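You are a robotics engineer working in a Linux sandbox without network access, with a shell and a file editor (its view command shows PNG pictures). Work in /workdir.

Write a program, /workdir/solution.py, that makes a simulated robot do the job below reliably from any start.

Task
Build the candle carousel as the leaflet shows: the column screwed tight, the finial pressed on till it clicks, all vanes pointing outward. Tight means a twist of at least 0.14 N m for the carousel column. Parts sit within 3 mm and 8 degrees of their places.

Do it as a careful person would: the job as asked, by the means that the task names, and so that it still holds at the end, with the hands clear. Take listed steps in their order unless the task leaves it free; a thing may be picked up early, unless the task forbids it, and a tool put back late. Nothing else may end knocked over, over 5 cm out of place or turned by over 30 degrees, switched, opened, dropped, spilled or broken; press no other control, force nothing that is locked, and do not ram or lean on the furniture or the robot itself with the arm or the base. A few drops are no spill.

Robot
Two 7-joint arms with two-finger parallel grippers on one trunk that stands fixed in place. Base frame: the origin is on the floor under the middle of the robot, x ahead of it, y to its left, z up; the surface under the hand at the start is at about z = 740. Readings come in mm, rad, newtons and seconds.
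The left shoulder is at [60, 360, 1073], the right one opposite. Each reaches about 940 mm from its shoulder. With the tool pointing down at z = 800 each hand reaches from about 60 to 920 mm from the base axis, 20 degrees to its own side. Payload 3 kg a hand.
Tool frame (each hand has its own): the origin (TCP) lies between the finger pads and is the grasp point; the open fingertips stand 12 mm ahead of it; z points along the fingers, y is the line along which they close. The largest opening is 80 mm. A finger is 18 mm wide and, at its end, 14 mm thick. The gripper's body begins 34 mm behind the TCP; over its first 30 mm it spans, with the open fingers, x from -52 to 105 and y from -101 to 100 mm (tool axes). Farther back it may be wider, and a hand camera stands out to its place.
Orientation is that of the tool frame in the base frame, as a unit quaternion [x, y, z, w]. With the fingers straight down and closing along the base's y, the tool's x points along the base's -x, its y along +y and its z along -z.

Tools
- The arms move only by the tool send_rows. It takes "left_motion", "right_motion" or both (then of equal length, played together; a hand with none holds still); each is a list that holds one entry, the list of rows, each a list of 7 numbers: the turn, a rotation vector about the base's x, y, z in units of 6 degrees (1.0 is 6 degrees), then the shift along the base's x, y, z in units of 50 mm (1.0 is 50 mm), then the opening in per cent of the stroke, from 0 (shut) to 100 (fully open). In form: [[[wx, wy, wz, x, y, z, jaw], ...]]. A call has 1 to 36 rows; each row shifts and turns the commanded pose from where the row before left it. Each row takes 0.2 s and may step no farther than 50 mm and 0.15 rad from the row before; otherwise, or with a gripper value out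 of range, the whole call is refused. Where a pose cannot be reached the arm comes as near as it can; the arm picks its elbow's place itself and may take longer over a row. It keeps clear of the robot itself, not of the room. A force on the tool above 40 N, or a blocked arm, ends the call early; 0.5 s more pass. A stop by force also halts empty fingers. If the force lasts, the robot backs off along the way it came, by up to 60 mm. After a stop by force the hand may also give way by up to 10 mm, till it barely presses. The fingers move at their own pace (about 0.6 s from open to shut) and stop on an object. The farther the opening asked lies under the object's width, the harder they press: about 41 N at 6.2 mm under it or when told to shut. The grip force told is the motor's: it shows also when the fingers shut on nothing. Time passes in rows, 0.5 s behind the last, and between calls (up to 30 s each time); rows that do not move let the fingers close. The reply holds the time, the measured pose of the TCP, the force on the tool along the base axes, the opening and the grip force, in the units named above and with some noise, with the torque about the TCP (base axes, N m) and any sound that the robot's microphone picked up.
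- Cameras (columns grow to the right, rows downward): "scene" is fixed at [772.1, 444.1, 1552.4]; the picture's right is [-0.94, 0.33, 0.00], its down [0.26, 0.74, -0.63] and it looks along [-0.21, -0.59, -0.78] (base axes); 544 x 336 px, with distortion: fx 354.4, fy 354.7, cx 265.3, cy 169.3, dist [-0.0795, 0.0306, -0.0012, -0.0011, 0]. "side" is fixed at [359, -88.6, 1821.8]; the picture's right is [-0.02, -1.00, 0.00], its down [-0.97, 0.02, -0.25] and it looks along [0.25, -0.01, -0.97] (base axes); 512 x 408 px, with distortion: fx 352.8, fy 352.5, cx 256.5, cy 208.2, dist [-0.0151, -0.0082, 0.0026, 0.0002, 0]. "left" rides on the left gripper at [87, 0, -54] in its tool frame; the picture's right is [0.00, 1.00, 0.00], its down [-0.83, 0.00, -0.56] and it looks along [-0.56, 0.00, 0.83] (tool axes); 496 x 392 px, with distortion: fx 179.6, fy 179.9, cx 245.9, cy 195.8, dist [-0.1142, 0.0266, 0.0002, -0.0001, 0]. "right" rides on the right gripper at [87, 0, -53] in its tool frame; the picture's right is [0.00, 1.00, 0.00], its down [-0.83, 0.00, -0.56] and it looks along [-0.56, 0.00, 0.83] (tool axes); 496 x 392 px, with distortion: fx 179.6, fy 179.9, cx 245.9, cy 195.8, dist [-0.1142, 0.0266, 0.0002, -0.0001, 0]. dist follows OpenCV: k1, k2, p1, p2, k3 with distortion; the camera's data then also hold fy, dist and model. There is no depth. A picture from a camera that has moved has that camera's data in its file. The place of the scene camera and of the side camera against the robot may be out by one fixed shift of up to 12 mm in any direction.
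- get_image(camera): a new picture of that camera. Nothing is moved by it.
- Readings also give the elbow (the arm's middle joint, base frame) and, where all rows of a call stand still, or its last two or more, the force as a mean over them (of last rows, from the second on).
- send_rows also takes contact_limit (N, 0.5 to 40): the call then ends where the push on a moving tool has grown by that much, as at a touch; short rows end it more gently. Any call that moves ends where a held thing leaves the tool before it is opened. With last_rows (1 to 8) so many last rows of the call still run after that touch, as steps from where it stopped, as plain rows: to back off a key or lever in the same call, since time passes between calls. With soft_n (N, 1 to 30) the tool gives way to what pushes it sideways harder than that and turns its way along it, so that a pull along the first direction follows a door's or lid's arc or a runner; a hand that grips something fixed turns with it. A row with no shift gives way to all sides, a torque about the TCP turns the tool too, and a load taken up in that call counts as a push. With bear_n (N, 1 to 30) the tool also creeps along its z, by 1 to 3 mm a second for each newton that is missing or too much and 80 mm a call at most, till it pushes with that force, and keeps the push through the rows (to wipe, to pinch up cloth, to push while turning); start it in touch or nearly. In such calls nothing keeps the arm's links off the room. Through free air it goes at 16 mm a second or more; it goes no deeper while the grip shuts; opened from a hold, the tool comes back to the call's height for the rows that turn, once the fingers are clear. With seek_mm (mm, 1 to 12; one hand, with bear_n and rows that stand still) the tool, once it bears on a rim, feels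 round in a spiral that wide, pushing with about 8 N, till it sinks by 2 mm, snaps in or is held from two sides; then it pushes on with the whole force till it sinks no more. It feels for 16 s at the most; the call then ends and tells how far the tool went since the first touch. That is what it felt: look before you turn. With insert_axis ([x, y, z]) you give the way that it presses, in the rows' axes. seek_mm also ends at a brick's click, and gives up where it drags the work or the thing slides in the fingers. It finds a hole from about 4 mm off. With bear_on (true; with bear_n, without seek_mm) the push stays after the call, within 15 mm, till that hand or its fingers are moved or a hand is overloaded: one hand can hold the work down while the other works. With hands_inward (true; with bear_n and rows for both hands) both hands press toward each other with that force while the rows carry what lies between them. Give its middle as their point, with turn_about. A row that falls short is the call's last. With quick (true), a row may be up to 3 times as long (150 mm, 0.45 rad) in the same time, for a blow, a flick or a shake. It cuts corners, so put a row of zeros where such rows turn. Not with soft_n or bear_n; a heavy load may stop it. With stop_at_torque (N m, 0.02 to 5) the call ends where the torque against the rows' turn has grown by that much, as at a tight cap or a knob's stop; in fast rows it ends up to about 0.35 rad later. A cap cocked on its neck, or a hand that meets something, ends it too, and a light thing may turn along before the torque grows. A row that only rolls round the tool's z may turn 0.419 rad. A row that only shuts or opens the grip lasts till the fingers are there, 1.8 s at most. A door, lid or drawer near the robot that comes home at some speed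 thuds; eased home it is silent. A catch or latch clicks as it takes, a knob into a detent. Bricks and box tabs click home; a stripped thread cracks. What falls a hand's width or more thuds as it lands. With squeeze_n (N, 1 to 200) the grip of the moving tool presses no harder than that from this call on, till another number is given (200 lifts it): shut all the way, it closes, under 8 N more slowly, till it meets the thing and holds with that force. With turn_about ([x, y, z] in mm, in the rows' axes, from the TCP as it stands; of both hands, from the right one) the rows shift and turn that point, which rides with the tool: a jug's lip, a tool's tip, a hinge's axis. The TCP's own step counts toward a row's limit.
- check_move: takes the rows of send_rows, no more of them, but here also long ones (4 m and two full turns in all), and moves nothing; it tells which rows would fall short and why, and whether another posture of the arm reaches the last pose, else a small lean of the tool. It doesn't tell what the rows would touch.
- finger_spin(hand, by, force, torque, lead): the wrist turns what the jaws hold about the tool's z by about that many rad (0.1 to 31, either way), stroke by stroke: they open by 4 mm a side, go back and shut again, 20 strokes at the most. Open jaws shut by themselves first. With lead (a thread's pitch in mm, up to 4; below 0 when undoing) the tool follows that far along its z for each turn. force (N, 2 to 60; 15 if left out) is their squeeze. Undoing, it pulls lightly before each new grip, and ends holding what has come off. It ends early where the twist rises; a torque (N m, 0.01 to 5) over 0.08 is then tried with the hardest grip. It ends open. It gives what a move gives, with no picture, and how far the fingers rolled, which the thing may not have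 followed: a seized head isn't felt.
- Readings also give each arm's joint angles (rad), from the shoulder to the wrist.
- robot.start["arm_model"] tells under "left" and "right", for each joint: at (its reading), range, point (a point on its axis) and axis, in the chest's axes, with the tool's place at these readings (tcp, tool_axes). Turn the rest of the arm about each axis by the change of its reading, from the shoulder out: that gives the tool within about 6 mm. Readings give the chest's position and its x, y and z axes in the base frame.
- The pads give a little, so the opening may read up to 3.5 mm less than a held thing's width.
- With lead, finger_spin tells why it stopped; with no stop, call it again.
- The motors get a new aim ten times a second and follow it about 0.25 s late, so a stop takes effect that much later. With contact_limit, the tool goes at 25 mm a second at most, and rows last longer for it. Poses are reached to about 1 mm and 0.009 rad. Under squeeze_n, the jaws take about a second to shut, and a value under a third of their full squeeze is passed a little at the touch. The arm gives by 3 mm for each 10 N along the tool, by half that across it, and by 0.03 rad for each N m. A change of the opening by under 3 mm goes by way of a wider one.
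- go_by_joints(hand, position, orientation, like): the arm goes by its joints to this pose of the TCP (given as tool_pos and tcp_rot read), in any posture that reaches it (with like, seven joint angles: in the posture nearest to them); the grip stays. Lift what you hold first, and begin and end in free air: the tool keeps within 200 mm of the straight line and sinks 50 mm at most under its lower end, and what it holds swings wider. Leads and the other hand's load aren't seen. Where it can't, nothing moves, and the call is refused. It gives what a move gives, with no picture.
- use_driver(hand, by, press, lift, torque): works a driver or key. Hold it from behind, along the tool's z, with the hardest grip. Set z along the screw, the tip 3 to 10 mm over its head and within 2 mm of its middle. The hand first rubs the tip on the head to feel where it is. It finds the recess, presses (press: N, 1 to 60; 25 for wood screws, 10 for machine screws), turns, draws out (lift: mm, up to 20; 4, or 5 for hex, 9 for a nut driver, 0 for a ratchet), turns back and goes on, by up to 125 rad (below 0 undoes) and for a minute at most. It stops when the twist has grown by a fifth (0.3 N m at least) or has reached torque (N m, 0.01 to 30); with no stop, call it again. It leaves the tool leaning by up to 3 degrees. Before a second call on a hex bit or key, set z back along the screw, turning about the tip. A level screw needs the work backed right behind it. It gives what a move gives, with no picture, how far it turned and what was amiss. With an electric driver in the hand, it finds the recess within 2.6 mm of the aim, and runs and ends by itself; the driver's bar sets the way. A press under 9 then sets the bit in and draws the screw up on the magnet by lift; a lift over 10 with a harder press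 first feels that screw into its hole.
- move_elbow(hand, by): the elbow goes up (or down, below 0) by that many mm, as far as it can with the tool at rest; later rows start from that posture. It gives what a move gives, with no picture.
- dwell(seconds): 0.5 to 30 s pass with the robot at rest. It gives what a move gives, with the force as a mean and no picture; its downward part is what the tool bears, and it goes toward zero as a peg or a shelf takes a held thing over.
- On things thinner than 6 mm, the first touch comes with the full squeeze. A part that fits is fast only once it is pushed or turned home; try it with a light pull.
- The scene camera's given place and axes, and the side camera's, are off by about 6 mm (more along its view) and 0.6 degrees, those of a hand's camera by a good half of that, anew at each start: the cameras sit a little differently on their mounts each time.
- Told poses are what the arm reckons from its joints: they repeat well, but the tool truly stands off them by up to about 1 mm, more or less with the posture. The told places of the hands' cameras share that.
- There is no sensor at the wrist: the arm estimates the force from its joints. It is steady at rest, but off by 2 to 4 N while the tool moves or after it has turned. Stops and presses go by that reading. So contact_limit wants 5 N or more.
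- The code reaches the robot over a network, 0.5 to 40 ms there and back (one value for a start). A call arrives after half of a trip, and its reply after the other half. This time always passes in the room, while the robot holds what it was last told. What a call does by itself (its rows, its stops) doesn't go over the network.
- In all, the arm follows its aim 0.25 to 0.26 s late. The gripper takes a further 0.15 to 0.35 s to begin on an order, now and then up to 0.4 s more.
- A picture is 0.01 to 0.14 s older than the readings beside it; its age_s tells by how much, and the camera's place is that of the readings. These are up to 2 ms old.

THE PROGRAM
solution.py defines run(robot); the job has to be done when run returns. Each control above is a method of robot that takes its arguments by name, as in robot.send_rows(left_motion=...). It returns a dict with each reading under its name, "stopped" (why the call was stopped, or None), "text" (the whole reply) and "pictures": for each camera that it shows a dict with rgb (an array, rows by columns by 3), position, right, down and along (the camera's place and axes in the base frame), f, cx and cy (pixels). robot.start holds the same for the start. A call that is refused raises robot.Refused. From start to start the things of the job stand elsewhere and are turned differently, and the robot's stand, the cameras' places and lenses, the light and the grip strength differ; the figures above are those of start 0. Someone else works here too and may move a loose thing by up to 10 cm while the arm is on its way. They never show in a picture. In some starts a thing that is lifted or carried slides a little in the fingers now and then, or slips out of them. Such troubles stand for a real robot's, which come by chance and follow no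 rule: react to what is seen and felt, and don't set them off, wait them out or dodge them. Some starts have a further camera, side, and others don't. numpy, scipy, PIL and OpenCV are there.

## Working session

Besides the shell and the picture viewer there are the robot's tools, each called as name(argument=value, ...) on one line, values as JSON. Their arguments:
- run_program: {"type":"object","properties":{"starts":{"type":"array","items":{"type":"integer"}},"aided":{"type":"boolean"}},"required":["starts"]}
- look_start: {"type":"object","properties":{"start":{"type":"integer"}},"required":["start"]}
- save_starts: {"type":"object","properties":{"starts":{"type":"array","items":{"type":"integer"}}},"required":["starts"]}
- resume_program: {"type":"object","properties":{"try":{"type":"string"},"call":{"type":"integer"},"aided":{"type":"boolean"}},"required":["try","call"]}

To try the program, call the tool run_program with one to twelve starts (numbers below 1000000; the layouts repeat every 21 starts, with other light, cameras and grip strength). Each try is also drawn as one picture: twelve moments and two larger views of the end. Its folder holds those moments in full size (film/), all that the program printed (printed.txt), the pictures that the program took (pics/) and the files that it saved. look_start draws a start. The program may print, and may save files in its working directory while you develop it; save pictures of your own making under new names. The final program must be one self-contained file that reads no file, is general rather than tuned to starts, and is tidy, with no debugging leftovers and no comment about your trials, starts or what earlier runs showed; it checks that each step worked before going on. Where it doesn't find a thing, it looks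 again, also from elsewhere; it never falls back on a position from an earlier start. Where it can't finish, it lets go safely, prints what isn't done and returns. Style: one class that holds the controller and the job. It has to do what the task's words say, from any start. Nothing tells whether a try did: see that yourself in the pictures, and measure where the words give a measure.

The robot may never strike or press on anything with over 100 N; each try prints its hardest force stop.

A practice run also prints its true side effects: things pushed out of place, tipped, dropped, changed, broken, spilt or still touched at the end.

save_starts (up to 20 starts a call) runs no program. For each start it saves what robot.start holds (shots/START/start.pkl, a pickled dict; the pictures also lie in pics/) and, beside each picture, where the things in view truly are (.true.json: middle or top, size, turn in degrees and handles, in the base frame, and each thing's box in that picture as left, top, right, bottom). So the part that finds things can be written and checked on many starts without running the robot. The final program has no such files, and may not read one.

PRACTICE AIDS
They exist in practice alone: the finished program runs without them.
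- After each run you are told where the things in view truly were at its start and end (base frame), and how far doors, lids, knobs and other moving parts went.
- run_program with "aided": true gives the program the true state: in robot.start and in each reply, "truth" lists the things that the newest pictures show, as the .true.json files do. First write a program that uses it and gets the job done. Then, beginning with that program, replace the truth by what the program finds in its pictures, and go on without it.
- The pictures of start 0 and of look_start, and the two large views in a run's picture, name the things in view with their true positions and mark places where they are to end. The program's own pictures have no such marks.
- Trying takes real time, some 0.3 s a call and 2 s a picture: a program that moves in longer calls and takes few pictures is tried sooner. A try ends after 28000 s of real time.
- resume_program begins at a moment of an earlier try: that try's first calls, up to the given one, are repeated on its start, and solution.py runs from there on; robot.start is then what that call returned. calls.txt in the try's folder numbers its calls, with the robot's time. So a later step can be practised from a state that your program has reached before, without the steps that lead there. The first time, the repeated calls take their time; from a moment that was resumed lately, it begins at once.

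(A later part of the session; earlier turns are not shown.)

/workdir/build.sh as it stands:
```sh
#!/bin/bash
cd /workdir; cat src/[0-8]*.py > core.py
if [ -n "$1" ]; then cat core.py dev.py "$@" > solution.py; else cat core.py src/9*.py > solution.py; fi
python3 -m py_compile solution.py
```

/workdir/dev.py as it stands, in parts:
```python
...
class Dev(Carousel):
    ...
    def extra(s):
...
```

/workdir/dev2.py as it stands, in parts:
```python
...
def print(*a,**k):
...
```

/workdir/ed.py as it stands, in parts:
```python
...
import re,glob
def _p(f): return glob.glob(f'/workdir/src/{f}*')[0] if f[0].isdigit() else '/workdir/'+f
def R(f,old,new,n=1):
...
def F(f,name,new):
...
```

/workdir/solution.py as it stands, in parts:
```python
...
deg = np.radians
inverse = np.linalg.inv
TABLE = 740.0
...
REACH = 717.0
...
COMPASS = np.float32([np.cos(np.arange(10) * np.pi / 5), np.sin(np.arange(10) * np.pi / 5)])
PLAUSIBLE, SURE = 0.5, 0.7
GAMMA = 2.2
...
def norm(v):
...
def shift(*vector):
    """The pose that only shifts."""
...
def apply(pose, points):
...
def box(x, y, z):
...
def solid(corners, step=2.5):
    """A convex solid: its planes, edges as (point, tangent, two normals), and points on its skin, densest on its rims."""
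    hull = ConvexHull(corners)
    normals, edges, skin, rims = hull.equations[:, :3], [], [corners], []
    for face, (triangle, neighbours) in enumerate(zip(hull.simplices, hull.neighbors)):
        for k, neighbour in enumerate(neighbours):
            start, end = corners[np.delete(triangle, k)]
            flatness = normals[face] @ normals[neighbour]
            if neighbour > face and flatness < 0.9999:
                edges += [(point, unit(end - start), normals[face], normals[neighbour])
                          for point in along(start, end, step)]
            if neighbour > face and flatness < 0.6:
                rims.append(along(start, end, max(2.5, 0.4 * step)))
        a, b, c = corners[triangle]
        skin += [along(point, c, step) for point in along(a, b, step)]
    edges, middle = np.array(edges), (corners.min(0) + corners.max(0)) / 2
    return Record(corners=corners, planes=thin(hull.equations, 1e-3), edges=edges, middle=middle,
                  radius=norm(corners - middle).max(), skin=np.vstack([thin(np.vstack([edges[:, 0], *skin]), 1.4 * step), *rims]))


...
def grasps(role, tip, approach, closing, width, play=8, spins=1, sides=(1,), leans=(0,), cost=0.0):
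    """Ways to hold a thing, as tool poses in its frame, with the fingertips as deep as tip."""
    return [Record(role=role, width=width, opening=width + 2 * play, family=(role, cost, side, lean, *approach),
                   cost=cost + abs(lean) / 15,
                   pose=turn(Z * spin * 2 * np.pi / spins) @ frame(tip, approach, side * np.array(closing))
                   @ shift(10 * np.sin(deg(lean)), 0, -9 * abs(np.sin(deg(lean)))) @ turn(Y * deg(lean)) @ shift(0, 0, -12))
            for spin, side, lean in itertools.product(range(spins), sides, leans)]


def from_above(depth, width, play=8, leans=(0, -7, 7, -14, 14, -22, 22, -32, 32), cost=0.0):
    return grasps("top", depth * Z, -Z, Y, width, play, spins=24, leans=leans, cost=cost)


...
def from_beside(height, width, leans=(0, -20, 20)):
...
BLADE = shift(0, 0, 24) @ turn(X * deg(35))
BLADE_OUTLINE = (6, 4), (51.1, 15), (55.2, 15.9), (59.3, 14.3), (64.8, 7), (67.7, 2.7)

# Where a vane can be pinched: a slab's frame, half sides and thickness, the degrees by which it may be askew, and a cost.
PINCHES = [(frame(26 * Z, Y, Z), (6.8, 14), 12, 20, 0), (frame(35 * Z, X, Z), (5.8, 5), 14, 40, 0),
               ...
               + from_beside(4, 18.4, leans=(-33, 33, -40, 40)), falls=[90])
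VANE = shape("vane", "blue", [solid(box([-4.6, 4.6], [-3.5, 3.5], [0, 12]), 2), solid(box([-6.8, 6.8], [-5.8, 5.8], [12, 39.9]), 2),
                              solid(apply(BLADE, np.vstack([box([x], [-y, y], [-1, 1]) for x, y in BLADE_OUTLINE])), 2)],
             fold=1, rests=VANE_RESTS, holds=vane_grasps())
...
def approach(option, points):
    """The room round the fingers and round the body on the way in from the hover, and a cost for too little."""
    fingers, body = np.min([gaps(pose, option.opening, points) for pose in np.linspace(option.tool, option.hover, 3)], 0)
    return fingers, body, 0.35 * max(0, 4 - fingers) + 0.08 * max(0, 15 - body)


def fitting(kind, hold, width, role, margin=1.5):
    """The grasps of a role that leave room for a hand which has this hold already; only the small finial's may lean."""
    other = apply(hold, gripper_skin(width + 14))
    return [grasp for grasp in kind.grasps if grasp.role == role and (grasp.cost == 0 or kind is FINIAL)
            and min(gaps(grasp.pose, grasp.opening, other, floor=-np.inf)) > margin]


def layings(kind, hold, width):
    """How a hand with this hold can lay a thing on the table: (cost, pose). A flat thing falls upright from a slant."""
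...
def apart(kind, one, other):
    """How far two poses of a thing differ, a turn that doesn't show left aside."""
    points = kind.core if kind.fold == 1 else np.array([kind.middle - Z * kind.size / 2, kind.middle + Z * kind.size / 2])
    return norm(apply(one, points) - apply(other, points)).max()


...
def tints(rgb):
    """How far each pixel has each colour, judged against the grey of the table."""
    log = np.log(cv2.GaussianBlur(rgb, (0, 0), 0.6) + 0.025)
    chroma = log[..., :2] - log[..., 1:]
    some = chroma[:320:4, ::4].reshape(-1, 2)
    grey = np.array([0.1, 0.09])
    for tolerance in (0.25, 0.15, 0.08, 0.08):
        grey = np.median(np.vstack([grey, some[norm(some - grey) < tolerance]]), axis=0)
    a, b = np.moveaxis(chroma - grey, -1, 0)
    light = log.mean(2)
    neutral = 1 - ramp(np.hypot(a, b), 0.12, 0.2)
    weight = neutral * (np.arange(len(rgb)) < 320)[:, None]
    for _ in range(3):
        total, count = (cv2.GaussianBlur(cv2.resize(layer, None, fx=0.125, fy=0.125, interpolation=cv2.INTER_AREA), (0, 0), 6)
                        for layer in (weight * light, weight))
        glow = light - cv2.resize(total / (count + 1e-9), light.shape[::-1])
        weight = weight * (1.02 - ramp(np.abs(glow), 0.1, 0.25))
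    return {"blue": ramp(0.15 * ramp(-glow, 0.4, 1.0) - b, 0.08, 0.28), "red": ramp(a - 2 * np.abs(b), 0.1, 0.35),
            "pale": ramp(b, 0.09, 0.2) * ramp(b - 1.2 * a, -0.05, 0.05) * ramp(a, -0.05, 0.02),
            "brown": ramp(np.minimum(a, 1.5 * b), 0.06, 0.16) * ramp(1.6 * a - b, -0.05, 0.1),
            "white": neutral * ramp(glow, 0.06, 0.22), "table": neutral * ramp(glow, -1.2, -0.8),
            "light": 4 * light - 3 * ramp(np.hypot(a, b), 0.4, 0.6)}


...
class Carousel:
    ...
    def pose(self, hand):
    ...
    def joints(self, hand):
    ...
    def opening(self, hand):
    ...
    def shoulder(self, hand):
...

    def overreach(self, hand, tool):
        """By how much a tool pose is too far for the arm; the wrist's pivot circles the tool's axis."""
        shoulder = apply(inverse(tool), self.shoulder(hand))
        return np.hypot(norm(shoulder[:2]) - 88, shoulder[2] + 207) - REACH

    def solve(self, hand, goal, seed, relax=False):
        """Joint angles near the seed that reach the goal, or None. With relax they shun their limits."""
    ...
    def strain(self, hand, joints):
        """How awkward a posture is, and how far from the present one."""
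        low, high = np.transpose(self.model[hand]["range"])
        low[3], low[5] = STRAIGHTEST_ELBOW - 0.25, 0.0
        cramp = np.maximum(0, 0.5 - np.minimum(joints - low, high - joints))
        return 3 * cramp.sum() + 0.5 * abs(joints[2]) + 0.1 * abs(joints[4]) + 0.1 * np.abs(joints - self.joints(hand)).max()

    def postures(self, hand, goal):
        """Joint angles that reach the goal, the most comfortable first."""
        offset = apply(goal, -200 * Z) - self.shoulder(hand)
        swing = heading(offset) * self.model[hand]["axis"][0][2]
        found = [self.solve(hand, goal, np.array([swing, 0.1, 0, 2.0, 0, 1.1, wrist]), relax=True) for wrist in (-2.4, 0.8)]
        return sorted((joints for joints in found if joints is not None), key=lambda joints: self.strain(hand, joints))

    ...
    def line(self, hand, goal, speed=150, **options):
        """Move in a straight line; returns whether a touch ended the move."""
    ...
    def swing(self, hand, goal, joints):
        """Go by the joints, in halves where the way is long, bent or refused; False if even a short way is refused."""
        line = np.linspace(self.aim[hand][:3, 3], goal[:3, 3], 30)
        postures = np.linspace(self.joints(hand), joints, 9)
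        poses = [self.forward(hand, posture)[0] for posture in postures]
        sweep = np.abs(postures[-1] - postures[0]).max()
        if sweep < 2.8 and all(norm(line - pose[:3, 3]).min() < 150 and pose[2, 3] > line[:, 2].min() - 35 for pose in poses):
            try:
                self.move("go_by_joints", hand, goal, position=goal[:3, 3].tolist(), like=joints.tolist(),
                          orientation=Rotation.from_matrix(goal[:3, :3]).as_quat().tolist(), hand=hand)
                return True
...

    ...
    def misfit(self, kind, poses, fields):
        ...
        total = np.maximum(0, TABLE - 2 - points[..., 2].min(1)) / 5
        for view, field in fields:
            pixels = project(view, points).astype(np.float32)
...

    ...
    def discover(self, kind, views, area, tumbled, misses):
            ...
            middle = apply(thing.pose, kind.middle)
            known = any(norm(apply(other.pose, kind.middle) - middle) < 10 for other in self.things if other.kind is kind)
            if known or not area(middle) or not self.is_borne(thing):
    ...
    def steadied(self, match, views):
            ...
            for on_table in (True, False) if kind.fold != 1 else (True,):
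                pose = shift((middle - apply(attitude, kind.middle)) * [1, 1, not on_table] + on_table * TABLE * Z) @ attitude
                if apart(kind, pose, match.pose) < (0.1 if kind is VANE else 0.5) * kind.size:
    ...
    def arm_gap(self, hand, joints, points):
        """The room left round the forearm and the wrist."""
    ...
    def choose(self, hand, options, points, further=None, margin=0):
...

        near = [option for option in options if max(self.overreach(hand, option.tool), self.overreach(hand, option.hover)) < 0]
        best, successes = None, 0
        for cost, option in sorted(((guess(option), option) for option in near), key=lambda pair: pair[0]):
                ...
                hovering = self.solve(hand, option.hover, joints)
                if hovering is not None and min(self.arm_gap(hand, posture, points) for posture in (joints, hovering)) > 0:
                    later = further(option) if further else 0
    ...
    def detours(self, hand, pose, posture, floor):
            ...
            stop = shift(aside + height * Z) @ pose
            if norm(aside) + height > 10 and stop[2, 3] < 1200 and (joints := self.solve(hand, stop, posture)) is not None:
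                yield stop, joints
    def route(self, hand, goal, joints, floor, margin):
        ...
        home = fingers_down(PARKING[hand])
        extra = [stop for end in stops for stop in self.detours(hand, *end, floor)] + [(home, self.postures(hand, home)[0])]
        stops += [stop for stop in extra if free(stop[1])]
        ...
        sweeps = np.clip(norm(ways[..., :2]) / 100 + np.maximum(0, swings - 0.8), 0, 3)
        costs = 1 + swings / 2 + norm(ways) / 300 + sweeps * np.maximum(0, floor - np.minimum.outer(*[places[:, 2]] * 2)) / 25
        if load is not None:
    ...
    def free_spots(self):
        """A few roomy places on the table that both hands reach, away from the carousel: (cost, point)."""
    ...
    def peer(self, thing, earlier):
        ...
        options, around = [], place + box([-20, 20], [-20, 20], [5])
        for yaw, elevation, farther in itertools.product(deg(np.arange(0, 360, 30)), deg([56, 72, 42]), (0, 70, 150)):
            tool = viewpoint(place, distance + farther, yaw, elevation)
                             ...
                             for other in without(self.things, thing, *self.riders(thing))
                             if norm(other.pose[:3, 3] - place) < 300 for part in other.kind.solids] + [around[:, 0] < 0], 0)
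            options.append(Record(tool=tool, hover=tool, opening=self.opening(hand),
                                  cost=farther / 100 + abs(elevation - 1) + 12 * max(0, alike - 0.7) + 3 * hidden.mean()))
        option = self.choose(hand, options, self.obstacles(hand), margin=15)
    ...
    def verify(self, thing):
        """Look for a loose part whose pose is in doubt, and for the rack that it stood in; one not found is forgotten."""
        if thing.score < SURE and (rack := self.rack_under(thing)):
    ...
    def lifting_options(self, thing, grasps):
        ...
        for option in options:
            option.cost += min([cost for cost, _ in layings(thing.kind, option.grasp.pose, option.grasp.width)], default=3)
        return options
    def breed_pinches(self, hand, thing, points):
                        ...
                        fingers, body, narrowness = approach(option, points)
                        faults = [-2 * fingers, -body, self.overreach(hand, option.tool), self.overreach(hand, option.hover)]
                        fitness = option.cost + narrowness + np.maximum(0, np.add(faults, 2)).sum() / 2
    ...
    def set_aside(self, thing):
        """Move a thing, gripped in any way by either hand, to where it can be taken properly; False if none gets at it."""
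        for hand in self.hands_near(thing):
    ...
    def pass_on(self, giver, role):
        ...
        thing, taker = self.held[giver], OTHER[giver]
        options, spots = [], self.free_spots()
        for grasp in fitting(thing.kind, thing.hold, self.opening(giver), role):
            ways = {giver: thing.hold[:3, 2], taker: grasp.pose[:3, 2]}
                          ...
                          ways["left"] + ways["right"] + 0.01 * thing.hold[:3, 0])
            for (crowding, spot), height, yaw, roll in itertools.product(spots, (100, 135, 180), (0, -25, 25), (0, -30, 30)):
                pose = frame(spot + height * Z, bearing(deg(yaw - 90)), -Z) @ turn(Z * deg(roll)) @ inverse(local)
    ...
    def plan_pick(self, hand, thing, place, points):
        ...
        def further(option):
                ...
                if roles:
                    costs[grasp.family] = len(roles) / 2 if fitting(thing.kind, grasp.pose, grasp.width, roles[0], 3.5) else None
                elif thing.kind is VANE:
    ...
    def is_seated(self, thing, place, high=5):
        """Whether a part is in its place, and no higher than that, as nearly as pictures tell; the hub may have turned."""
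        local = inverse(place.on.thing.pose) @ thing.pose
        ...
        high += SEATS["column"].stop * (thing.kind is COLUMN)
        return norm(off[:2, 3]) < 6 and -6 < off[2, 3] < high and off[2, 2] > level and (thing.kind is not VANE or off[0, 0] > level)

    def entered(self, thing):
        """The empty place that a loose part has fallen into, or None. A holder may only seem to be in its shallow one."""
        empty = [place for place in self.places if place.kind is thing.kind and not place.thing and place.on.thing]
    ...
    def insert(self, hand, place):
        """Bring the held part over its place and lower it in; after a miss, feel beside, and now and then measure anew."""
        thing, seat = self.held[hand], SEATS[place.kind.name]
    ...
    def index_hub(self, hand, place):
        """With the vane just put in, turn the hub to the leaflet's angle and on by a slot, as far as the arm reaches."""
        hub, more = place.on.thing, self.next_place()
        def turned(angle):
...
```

```bash
cd /workdir && ./build.sh && cp solution.py /tmp/before.py && cat > e.py <<'E'
import glob
def W(f,n,at,indent=None):
    """break line n of file f before the text `at`, continuing under the innermost open bracket"""
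    p=glob.glob(f'/workdir/src/{f}*')[0]; L=open(p).read().split('\n'); l=L[n-1]; i=l.rindex(at)
    if indent is None:
        st=[]
        for k,ch in enumerate(l[:i]):
            if ch in '([{': st.append(k)
            elif ch in ')]}' and st: st.pop()
        indent=st[-1]+1 if st else len(l)-len(l.lstrip())
    L[n-1]=l[:i].rstrip()+'\n'+' '*indent+l[i:]; open(p,'w').write('\n'.join(L))
def S(f,n,old,new):
    p=glob.glob(f'/workdir/src/{f}*')[0]; L=open(p).read().split('\n'); assert old in L[n-1],(f,n,L[n-1]); L[n-1]=L[n-1].replace(old,new); open(p,'w').write('\n'.join(L))
S('06',260,'    points = kind.core if kind.fold == 1 else np.array([kind.middle - Z * kind.size / 2, kind.middle + Z * kind.size / 2])','    points = kind.core if kind.fold == 1 else kind.middle + np.outer([-0.5, 0.5], Z * kind.size)')
W('06',226,'for pose in')
W('06',171,'for x, y in')
W('06',170,'solid(box([-6.8')
W('06',165,'leans=')
W('06',157,'falls=')
S('06',144,"the degrees by which it may be askew, and a cost.","how many degrees askew at most, and a cost.")
W('06',70,'spins=24')
W('06',56,'@ shift(0, 0, -12)')
W('06',42,'skin=np')
S('06',26,"and points on its skin, densest on its rims.","and points on its skin and its rims.")
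W('07',49,'(0, 0), 6)')
S('10',163,"if sweep < 2.8 and all(norm(line - pose[:3, 3]).min() < 150 and pose[2, 3] > line[:, 2].min() - 35 for pose in poses):","direct = all(norm(line - pose[:3, 3]).min() < 150 and pose[2, 3] > line[:, 2].min() - 35 for pose in poses)\n        if sweep < 2.8 and direct:")
W('10',122,'for wrist in')
S('10',116,"return 3 * cramp.sum() + 0.5 * abs(joints[2]) + 0.1 * abs(joints[4]) + 0.1 * np.abs(joints - self.joints(hand)).max()","sweep = np.abs(joints - self.joints(hand)).max()\n        return 3 * cramp.sum() + 0.5 * abs(joints[2]) + 0.1 * abs(joints[4]) + 0.1 * sweep")
S('20',284,"pose = shift((middle - apply(attitude, kind.middle)) * [1, 1, not on_table] + on_table * TABLE * Z) @ attitude","origin = (middle - apply(attitude, kind.middle)) * [1, 1, not on_table] + on_table * TABLE * Z\n                pose = shift(origin) @ attitude")
W('20',225,'for other in')
W('20',208,'for view, field in')
S('30',94,"costs = 1 + swings / 2 + norm(ways) / 300 + sweeps * np.maximum(0, floor - np.minimum.outer(*[places[:, 2]] * 2)) / 25","lows = np.maximum(0, floor - np.minimum.outer(places[:, 2], places[:, 2]))\n        costs = 1 + swings / 2 + norm(ways) / 300 + sweeps * lows / 25")
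S('30',89," + [(home, self.postures(hand, home)[0])]","\n        extra.append((home, self.postures(hand, home)[0]))")
S('30',66,"if norm(aside) + height > 10 and stop[2, 3] < 1200 and (joints := self.solve(hand, stop, posture)) is not None:","useful = norm(aside) + height > 10 and stop[2, 3] < 1200\n            if useful and (joints := self.solve(hand, stop, posture)) is not None:")
S('30',50,"min(self.arm_gap(hand, posture, points) for posture in (joints, hovering))","min(self.arm_gap(hand, each, points) for each in (joints, hovering))")
W('30',37,'if max(')
S('40',223,"Look for a loose part whose pose is in doubt, and for the rack that it stood in; one not found is forgotten.","Look for a loose part whose pose is in doubt, and for its rack; a part that isn't found is forgotten.")
S('40',139,"cost=farther / 100 + abs(elevation - 1) + 12 * max(0, alike - 0.7) + 3 * hidden.mean()))","cost=cost))")
S('40',137,"for part in other.kind.solids] + [around[:, 0] < 0], 0)","for part in other.kind.solids], 0)\n            cost = farther / 100 + abs(elevation - 1) + 12 * max(0, alike - 0.7) + 3 * hidden.mean()")
S('50',209,"for (crowding, spot), height, yaw, roll in itertools.product(spots, (100, 135, 180), (0, -25, 25), (0, -30, 30)):","for (crowding, spot), height, yaw, roll in meetings:")
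S('50',190,"Move a thing, gripped in any way by either hand, to where it can be taken properly; False if none gets at it.","Move a thing, gripped in any way, to where it can be taken properly; False if no hand gets at it.")
S('50',180,"faults = [-2 * fingers, -body, self.overreach(hand, option.tool), self.overreach(hand, option.hover)]","faults = [-2 * fingers, -body, self.overreach(hand, option.tool, option.hover)]")
S('50',168,"option.cost += min([cost for cost, _ in layings(thing.kind, option.grasp.pose, option.grasp.width)], default=3)","ways = layings(thing.kind, option.grasp.pose, option.grasp.width)\n            option.cost += min([cost for cost, _ in ways], default=3)")
S('50',146,"deg(np.arange(0, 360, 30))","ALL_ROUND")
S('60',251,"With the vane just put in, turn the hub to the leaflet's angle and on by a slot, as far as the arm reaches.","By the vane just put in, turn the hub to the leaflet's angle and on by a slot, within the arm's reach.")
W('60',240,'if grasp.role')
S('60',137,"Bring the held part over its place and lower it in; after a miss, feel beside, and now and then measure anew.","Lower the held part into its place; after a miss, feel beside it, and now and then measure anew.")
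S('60',111,"The empty place that a loose part has fallen into, or None. A holder may only seem to be in its shallow one.","The empty place that a loose part has fallen into, or None; a holder's is too shallow to tell.")
S('60',108,"return norm(off[:2, 3]) < 6 and -6 < off[2, 3] < high and off[2, 2] > level and (thing.kind is not VANE or off[0, 0] > level)","straight = off[2, 2] > level and (thing.kind is not VANE or off[0, 0] > level)\n        return straight and norm(off[:2, 3]) < 6 and -6 < off[2, 3] < high")
S('60',102,"Whether a part is in its place, and no higher than that, as nearly as pictures tell; the hub may have turned.","Whether a part is in its place and at most so high, as nearly as pictures tell; the hub may have turned.")
S('60',53,"costs[grasp.family] = len(roles) / 2 if fitting(thing.kind, grasp.pose, grasp.width, roles[0], 3.5) else None","takings = fitting(thing.kind, grasp.pose, grasp.width, roles[0], 3.5)\n                    costs[grasp.family] = len(roles) / 2 if takings else None")
from ed import *
R('40',"""            options.append(Record(tool=tool, hover=tool, opening=self.opening(hand),
                                  cost=cost))""","""            options.append(Record(tool=tool, hover=tool, opening=self.opening(hand), cost=cost))""")
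R('40',"itertools.product(deg(np.arange(0, 360, 30)), deg","itertools.product(ALL_ROUND, deg")
R('02',"PLAUSIBLE, SURE","ALL_ROUND = deg(np.arange(0, 360, 30))\nPLAUSIBLE, SURE")
R('50',"""        options, spots = [], self.free_spots()
""","""        options, meetings = [], list(itertools.product(self.free_spots(), (100, 135, 180), (0, -25, 25), (0, -30, 30)))
""")
F('10','overreach','''    def overreach(self, hand, *tools):
        """By how much the farthest of some tool poses is too far for the arm; the wrist circles the tool's axis."""
        shoulders = [apply(inverse(tool), self.shoulder(hand)) for tool in tools]
        return max(np.hypot(np.hypot(x, y) - 88, z + 207) for x, y, z in shoulders) - REACH
''')
R('30',"""        near = [option for option in options
                if max(self.overreach(hand, option.tool), self.overreach(hand, option.hover)) < 0]""","""        near = [option for option in options if self.overreach(hand, option.tool, option.hover) < 0]""")
E
python3 e.py && ./build.sh && awk 'length>120{print FILENAME":"FNR": "$0}' src/*; diff /tmp/before.py solution.py | grep '^>' | cut -c1-125 | head -70; python3 -c "
import numpy as np
print(np.any([],0), np.any([],0).mean())"
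```

```text
> ALL_ROUND = deg(np.arange(0, 360, 30))
>     """A convex solid: its planes, edges as (point, tangent, two normals), and points on its skin and its rims."""
>                   radius=norm(corners - middle).max(),
>                   skin=np.vstack([thin(np.vstack([edges[:, 0], *skin]), 1.4 * step), *rims]))
>                    @ shift(10 * np.sin(deg(lean)), 0, -9 * abs(np.sin(deg(lean)))) @ turn(Y * deg(lean))
>                    @ shift(0, 0, -12))
>             for grasp in grasps("side", (shallow - min(8.5, width / 2 - 3), 0, height), -X, Y, width,
>                                 spins=24, sides=(1, -1),
> # Where a vane can be pinched: a slab's frame, half sides and thickness, how many degrees askew at most, and a cost.
>                  tinted=[1], holds=from_above(7, 38) + from_below(11.5, 38) + from_beside(9, 38),
>                  falls=[90, 180], contrast="light")
>             fold=6, holds=from_above(20, 18) + grasps("rim", (26, 0, 7), -X, Z, 14, spins=24, sides=(1, -1),
>                                                       leans=(0, -20, 20), cost=2))
> VANE = shape("vane", "blue", [solid(box([-4.6, 4.6], [-3.5, 3.5], [0, 12]), 2),
>                               solid(box([-6.8, 6.8], [-5.8, 5.8], [12, 39.9]), 2),
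>                               solid(apply(BLADE, np.vstack([box([x], [-y, y], [-1, 1])
>                                                             for x, y in BLADE_OUTLINE])), 2)],
>     fingers, body = np.min([gaps(pose, option.opening, points)
>                             for pose in np.linspace(option.tool, option.hover, 3)], 0)
>     points = kind.core if kind.fold == 1 else kind.middle + np.outer([-0.5, 0.5], Z * kind.size)
>         total, count = (cv2.GaussianBlur(cv2.resize(layer, None, fx=0.125, fy=0.125, interpolation=cv2.INTER_AREA),
>                                          (0, 0), 6)
>     def overreach(self, hand, *tools):
>         """By how much the farthest of some tool poses is too far for the arm; the wrist circles the tool's axis."""
>         shoulders = [apply(inverse(tool), self.shoulder(hand)) for tool in tools]
>         return max(np.hypot(np.hypot(x, y) - 88, z + 207) for x, y, z in shoulders) - REACH
>         sweep = np.abs(joints - self.joints(hand)).max()
>         return 3 * cramp.sum() + 0.5 * abs(joints[2]) + 0.1 * abs(joints[4]) + 0.1 * sweep
>         found = [self.solve(hand, goal, np.array([swing, 0.1, 0, 2.0, 0, 1.1, wrist]), relax=True)
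>                  for wrist in (-2.4, 0.8)]
>         direct = all(norm(line - pose[:3, 3]).min() < 150 and pose[2, 3] > line[:, 2].min() - 35 for pose in poses)
>         if sweep < 2.8 and direct:
>             outside, _, hidden = np.moveaxis([sample(field, project(view, seeds), 1.0)
>                                               for view, field in fields], -1, 0)
>             known = any(norm(apply(other.pose, kind.middle) - middle) < 10
>                         for other in self.things if other.kind is kind)
>                 origin = (middle - apply(attitude, kind.middle)) * [1, 1, not on_table] + on_table * TABLE * Z
>                 pose = shift(origin) @ attitude
>         near = [option for option in options if self.overreach(hand, option.tool, option.hover) < 0]
>                 if hovering is not None and min(self.arm_gap(hand, each, points) for each in (joints, hovering)) > 0:
>             useful = norm(aside) + height > 10 and stop[2, 3] < 1200
>             if useful and (joints := self.solve(hand, stop, posture)) is not None:
>         extra = [stop for end in stops for stop in self.detours(hand, *end, floor)]
>         extra.append((home, self.postures(hand, home)[0]))
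>         lows = np.maximum(0, floor - np.minimum.outer(places[:, 2], places[:, 2]))
>         costs = 1 + swings / 2 + norm(ways) / 300 + sweeps * lows / 25
>         for yaw, elevation, farther in itertools.product(ALL_ROUND, deg([56, 72, 42]), (0, 70, 150)):
>                              if norm(other.pose[:3, 3] - place) < 300 for part in other.kind.solids], 0)
>             cost = farther / 100 + abs(elevation - 1) + 12 * max(0, alike - 0.7) + 3 * hidden.mean()
>             options.append(Record(tool=tool, hover=tool, opening=self.opening(hand), cost=cost))
>         """Look for a loose part whose pose is in doubt, and for its rack; a part that isn't found is forgotten."""
>         for (cost, pose), (crowding, spot), yaw in itertools.product(ways, self.free_spots(), ALL_ROUND):
>             ways = layings(thing.kind, option.grasp.pose, option.grasp.width)
>             option.cost += min([cost for cost, _ in ways], default=3)
>                         faults = [-2 * fingers, -body, self.overreach(hand, option.tool, option.hover)]
>         """Move a thing, gripped in any way, to where it can be taken properly; False if no hand gets at it."""
>         options, meetings = [], list(itertools.product(self.free_spots(), (100, 135, 180), (0, -25, 25), (0, -30, 30)))
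>             for (crowding, spot), height, yaw, roll in meetings:
>                     takings = fitting(thing.kind, grasp.pose, grasp.width, roles[0], 3.5)
>                     costs[grasp.family] = len(roles) / 2 if takings else None
>         """Whether a part is in its place and at most so high, as nearly as pictures tell; the hub may have turned."""
>         straight = off[2, 2] > level and (thing.kind is not VANE or off[0, 0] > level)
>         return straight and norm(off[:2, 3]) < 6 and -6 < off[2, 3] < high
>         """The empty place that a loose part has fallen into, or None; a holder's is too shallow to tell."""
>         """Lower the held part into its place; after a miss, feel beside it, and now and then measure anew."""
>         grasps = [grasp for grasp in thing.kind.grasps
>                   if grasp.role == "top" and (grasp.cost == 0 or thing.kind is VANE)]
>         """By the vane just put in, turn the hub to the leaflet's angle and on by a slot, within the arm's reach."""
False 0.0
```

```bash
cd /workdir && grep -n "origin" src/20_vision*; sed -n '50,84p;140,196p' src/06_shapes*
```

```text
286:                origin = (middle - apply(attitude, kind.middle)) * [1, 1, not on_table] + on_table * TABLE * Z
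287:                pose = shift(origin) @ attitude


def grasps(role, tip, approach, closing, width, play=8, spins=1, sides=(1,), leans=(0,), cost=0.0):
    """Ways to hold a thing, as tool poses in its frame, with the fingertips as deep as tip."""
    return [Record(role=role, width=width, opening=width + 2 * play, family=(role, cost, side, lean, *approach),
                   cost=cost + abs(lean) / 15,
                   pose=turn(Z * spin * 2 * np.pi / spins) @ frame(tip, approach, side * np.array(closing))
                   @ shift(10 * np.sin(deg(lean)), 0, -9 * abs(np.sin(deg(lean)))) @ turn(Y * deg(lean))
                   @ shift(0, 0, -12))
            for spin, side, lean in itertools.product(range(spins), sides, leans)]


def from_above(depth, width, play=8, leans=(0, -7, 7, -14, 14, -22, 22, -32, 32), cost=0.0):
    return grasps("top", depth * Z, -Z, Y, width, play, spins=24, leans=leans, cost=cost)


def from_below(depth, width):
    return grasps("bottom", depth * Z, Z, Y, width, spins=24, leans=(0, -14, 14), cost=2)


def from_beside(height, width, leans=(0, -20, 20)):
    return [grasp for shallow in (0, 2)
            for grasp in grasps("side", (shallow - min(8.5, width / 2 - 3), 0, height), -X, Y, width,
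                                spins=24, sides=(1, -1),
                                leans=leans, cost=2 + shallow / 2)]


def vane_grasps():
    """By the post's top, by the blade's tip, and by the post's two ends where the vane lies on its side."""
    found = grasps("top", 26.5 * Z, -Z, Y, 12, play=7, leans=(0, 10, 20, 30, -10, -20, -30))
    found += grasps("blade", apply(BLADE, 44 * X), -X, BLADE[:3, 2], 2, play=8, sides=(1, -1))
    for rest, (depth, shallow), (play, narrow) in itertools.product(VANE_RESTS[:2], [(4, 0), (2, 1)], [(7, 0), (3, 1)]):
        found += grasps("ends", 20 * Z - depth * rest[2, :3], -rest[2, :3], Z, 40, play, sides=(1, -1),
                        leans=(0, -10, 10, -15, 15, -20, 20, -26, 26, -32, 32, -45, 45), cost=shallow + narrow)
    return found
BASE_TOP = 24.0
RECESSES = [turn(Z * deg(120 * k)) @ shift(58, 0, BASE_TOP - 4) for k in range(3)]
SLOTS = [turn(Z * deg(60 * k)) @ shift(32, 0, 2) for k in range(6)]
DROOP = shift(0, 0, 12) @ turn(Y * deg(3.5)) @ shift(0, 0, -12)
BLADE = shift(0, 0, 24) @ turn(X * deg(35))
BLADE_OUTLINE = (6, 4), (51.1, 15), (55.2, 15.9), (59.3, 14.3), (64.8, 7), (67.7, 2.7)

# Where a vane can be pinched: a slab's frame, half sides and thickness, how many degrees askew at most, and a cost.
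PINCHES = [(frame(26 * Z, Y, Z), (6.8, 14), 12, 20, 0), (frame(35 * Z, X, Z), (5.8, 5), 14, 40, 0),
           (frame(10 * Z, X, Z), (4.5, 10), 14, 40, 0.3), (frame(20 * Z, Z, Y), (5.5, 4.5), 40, 25, 0),
           (BLADE @ shift(46 * X), (16, 12), 2, 55, 0.3), (BLADE @ shift(22 * X), (8, 7), 2, 55, 0.6)]
PAD = box(np.linspace(-6.5, 6.5, 5), [0], np.linspace(-3, 9.5, 5))
VANE_RESTS = [shift(0, 0, 7) @ turn(Y * deg(-7)) @ turn(X * deg(90 * side)) for side in (-1, 1)] + [shift(0, 0, 5)]

BASE = shape("base", "brown", [solid(lathe((92, 0), (92, BASE_TOP), sides=96), 5),
                               solid(lathe((4, BASE_TOP), (4, 36), sides=8))],
             tinted=[0], marks=[engraving(apply(place, lathe((23, 4)))) for place in RECESSES], fold=3)
HOLDER = shape("holder", "red", [solid(lathe((22, 0), (22, 12.8)))], marks=[engraving(lathe((20.2, 12.8)))],
               holds=from_above(5, 44) + from_below(7.8, 44) + from_beside(6.4, 44), falls=[90, 180])
TEALIGHT = shape("tealight", "white", [solid(lathe((19, 0), (19, 18.2))), solid(lathe((18.9, 18.4), (18.9, 18.5)))],
                 tinted=[1], holds=from_above(7, 38) + from_below(11.5, 38) + from_beside(9, 38),
                 falls=[90, 180], contrast="light")
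COLUMN = shape("column", "pale", [solid(lathe(*profile, sides=20)) for profile in (
    [(18, 0), (19, 7), (16.8, 15), (11, 22)], [(11, 22), (11, 82)],
    [(11, 82), (13.7, 85), (13.7, 113), (7, 119)], [(2.9, 119), (2.9, 141)])], tinted=[0, 1, 2],
               holds=from_above(100, 27) + from_beside(60, 22), falls=[93])
HUB = shape("hub", "pale", [solid(lathe((42.5, 0), (42.5, 14), sides=60)), solid(lathe((9, 14), (9, 36), sides=20)),
                            solid(lathe((3, 36), (3, 44), sides=10))],
            marks=[engraving(apply(place, box([-5.4, 5.4], [-3.9, 3.9], [12])[[0, 1, 3, 2]])) for place in SLOTS],
            fold=6, holds=from_above(20, 18) + grasps("rim", (26, 0, 7), -X, Z, 14, spins=24, sides=(1, -1),
                                                      leans=(0, -20, 20), cost=2))
FINIAL = shape("finial", "red", [solid(lathe((9.2, 0), (9.2, 10), sides=20)),
                                 solid(lathe((9.2, 10), (10.7, 12.6), (9.8, 21), (7.2, 27.6), (1, 37), sides=20))],
               holds=from_above(7, 21) + from_above(11, 21, play=6, leans=(-22, 22, -32, 32), cost=1)
               + from_beside(4, 18.4, leans=(-33, 33, -40, 40)), falls=[90])
VANE = shape("vane", "blue", [solid(box([-4.6, 4.6], [-3.5, 3.5], [0, 12]), 2),
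                              solid(box([-6.8, 6.8], [-5.8, 5.8], [12, 39.9]), 2),
                              solid(apply(BLADE, np.vstack([box([x], [-y, y], [-1, 1])
                                                            for x, y in BLADE_OUTLINE])), 2)],
             fold=1, rests=VANE_RESTS, holds=vane_grasps())
PARTS = HUB, COLUMN, HOLDER, TEALIGHT, FINIAL, VANE
RACK = shape("rack", "pale", [solid(box([-100, 100], [-70, 70], [0, 17]), 5)], fold=2)

FINISHED = shape("carousel", "blue", [solid(lathe((104, 145), (104, 185)), 8), solid(lathe((20, 0), (12, 215)), 5),
                                      solid(lathe((80, 0), (80, 42)), 5)])

SHEET = shift(0, 0, 3) @ turn(Y * deg(-60))
LEAFLET = shape("leaflet", "white", [solid(np.vstack([apply(SHEET, box([0, 297], [-210, 210], [0])),
                                                      box([-2, 210], [-210, 210], [0])]), 6)], fold=1)
WALL = box([180], np.arange(-800, 800, 20), np.arange(0, 500, 20))

# What is printed on the sheet, as ellipses: the middle, the half axes and the darkness.
PRINTS = np.array([(281, 64, 10, 135, 0.6), (217, 132, 31, 47, 1), (216, -1, 26, 40, 0.5), (215, -134, 25, 39, 0.45),
                   (114, 132, 16, 25, 0.45), (115, -1, 16, 24, 0.45), (104, -134, 10, 23, 0.25),
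                   (57, 132, 12, 20, 0.5), (26, 132, 14, 20, 0.45), (69, -1, 14, 24, 0.8), (29, -1, 18, 28, 1),
                   (45, -134, 36, 36, 1)])
```

```bash
cd /workdir && cat > e.py <<'E'
from ed import *
F('06','from_beside','''def from_beside(height, width, leans=(0, -20, 20)):
    return [grasp for shallow in (0, 2)
            for grasp in grasps("side", (shallow - min(8.5, width / 2 - 3), 0, height), -X, Y, width,
                                spins=24, sides=(1, -1), leans=leans, cost=2 + shallow / 2)]
''')
R('06','''            fold=6, holds=from_above(20, 18) + grasps("rim", (26, 0, 7), -X, Z, 14, spins=24, sides=(1, -1),
                                                      leans=(0, -20, 20), cost=2))''','''            fold=6, holds=from_above(20, 18)
            + grasps("rim", (26, 0, 7), -X, Z, 14, spins=24, sides=(1, -1), leans=(0, -20, 20), cost=2))''')
R('06','''BLADE_OUTLINE = (6, 4), (51.1, 15), (55.2, 15.9), (59.3, 14.3), (64.8, 7), (67.7, 2.7)
''','''BLADE_CORNERS = np.vstack([box([x], [-y, y], [-1, 1])
                           for x, y in [(6, 4), (51.1, 15), (55.2, 15.9), (59.3, 14.3), (64.8, 7), (67.7, 2.7)]])
''')
R('06','''solid(apply(BLADE, np.vstack([box([x], [-y, y], [-1, 1])
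                                                            for x, y in BLADE_OUTLINE])), 2)],''','''solid(apply(BLADE, BLADE_CORNERS), 2)],''')
E
python3 e.py && ./build.sh && grep -c BLADE_OUTLINE solution.py; python3 mk.py && cp -r src bak/src_ctx10b
```

```text
0
imports ok
```

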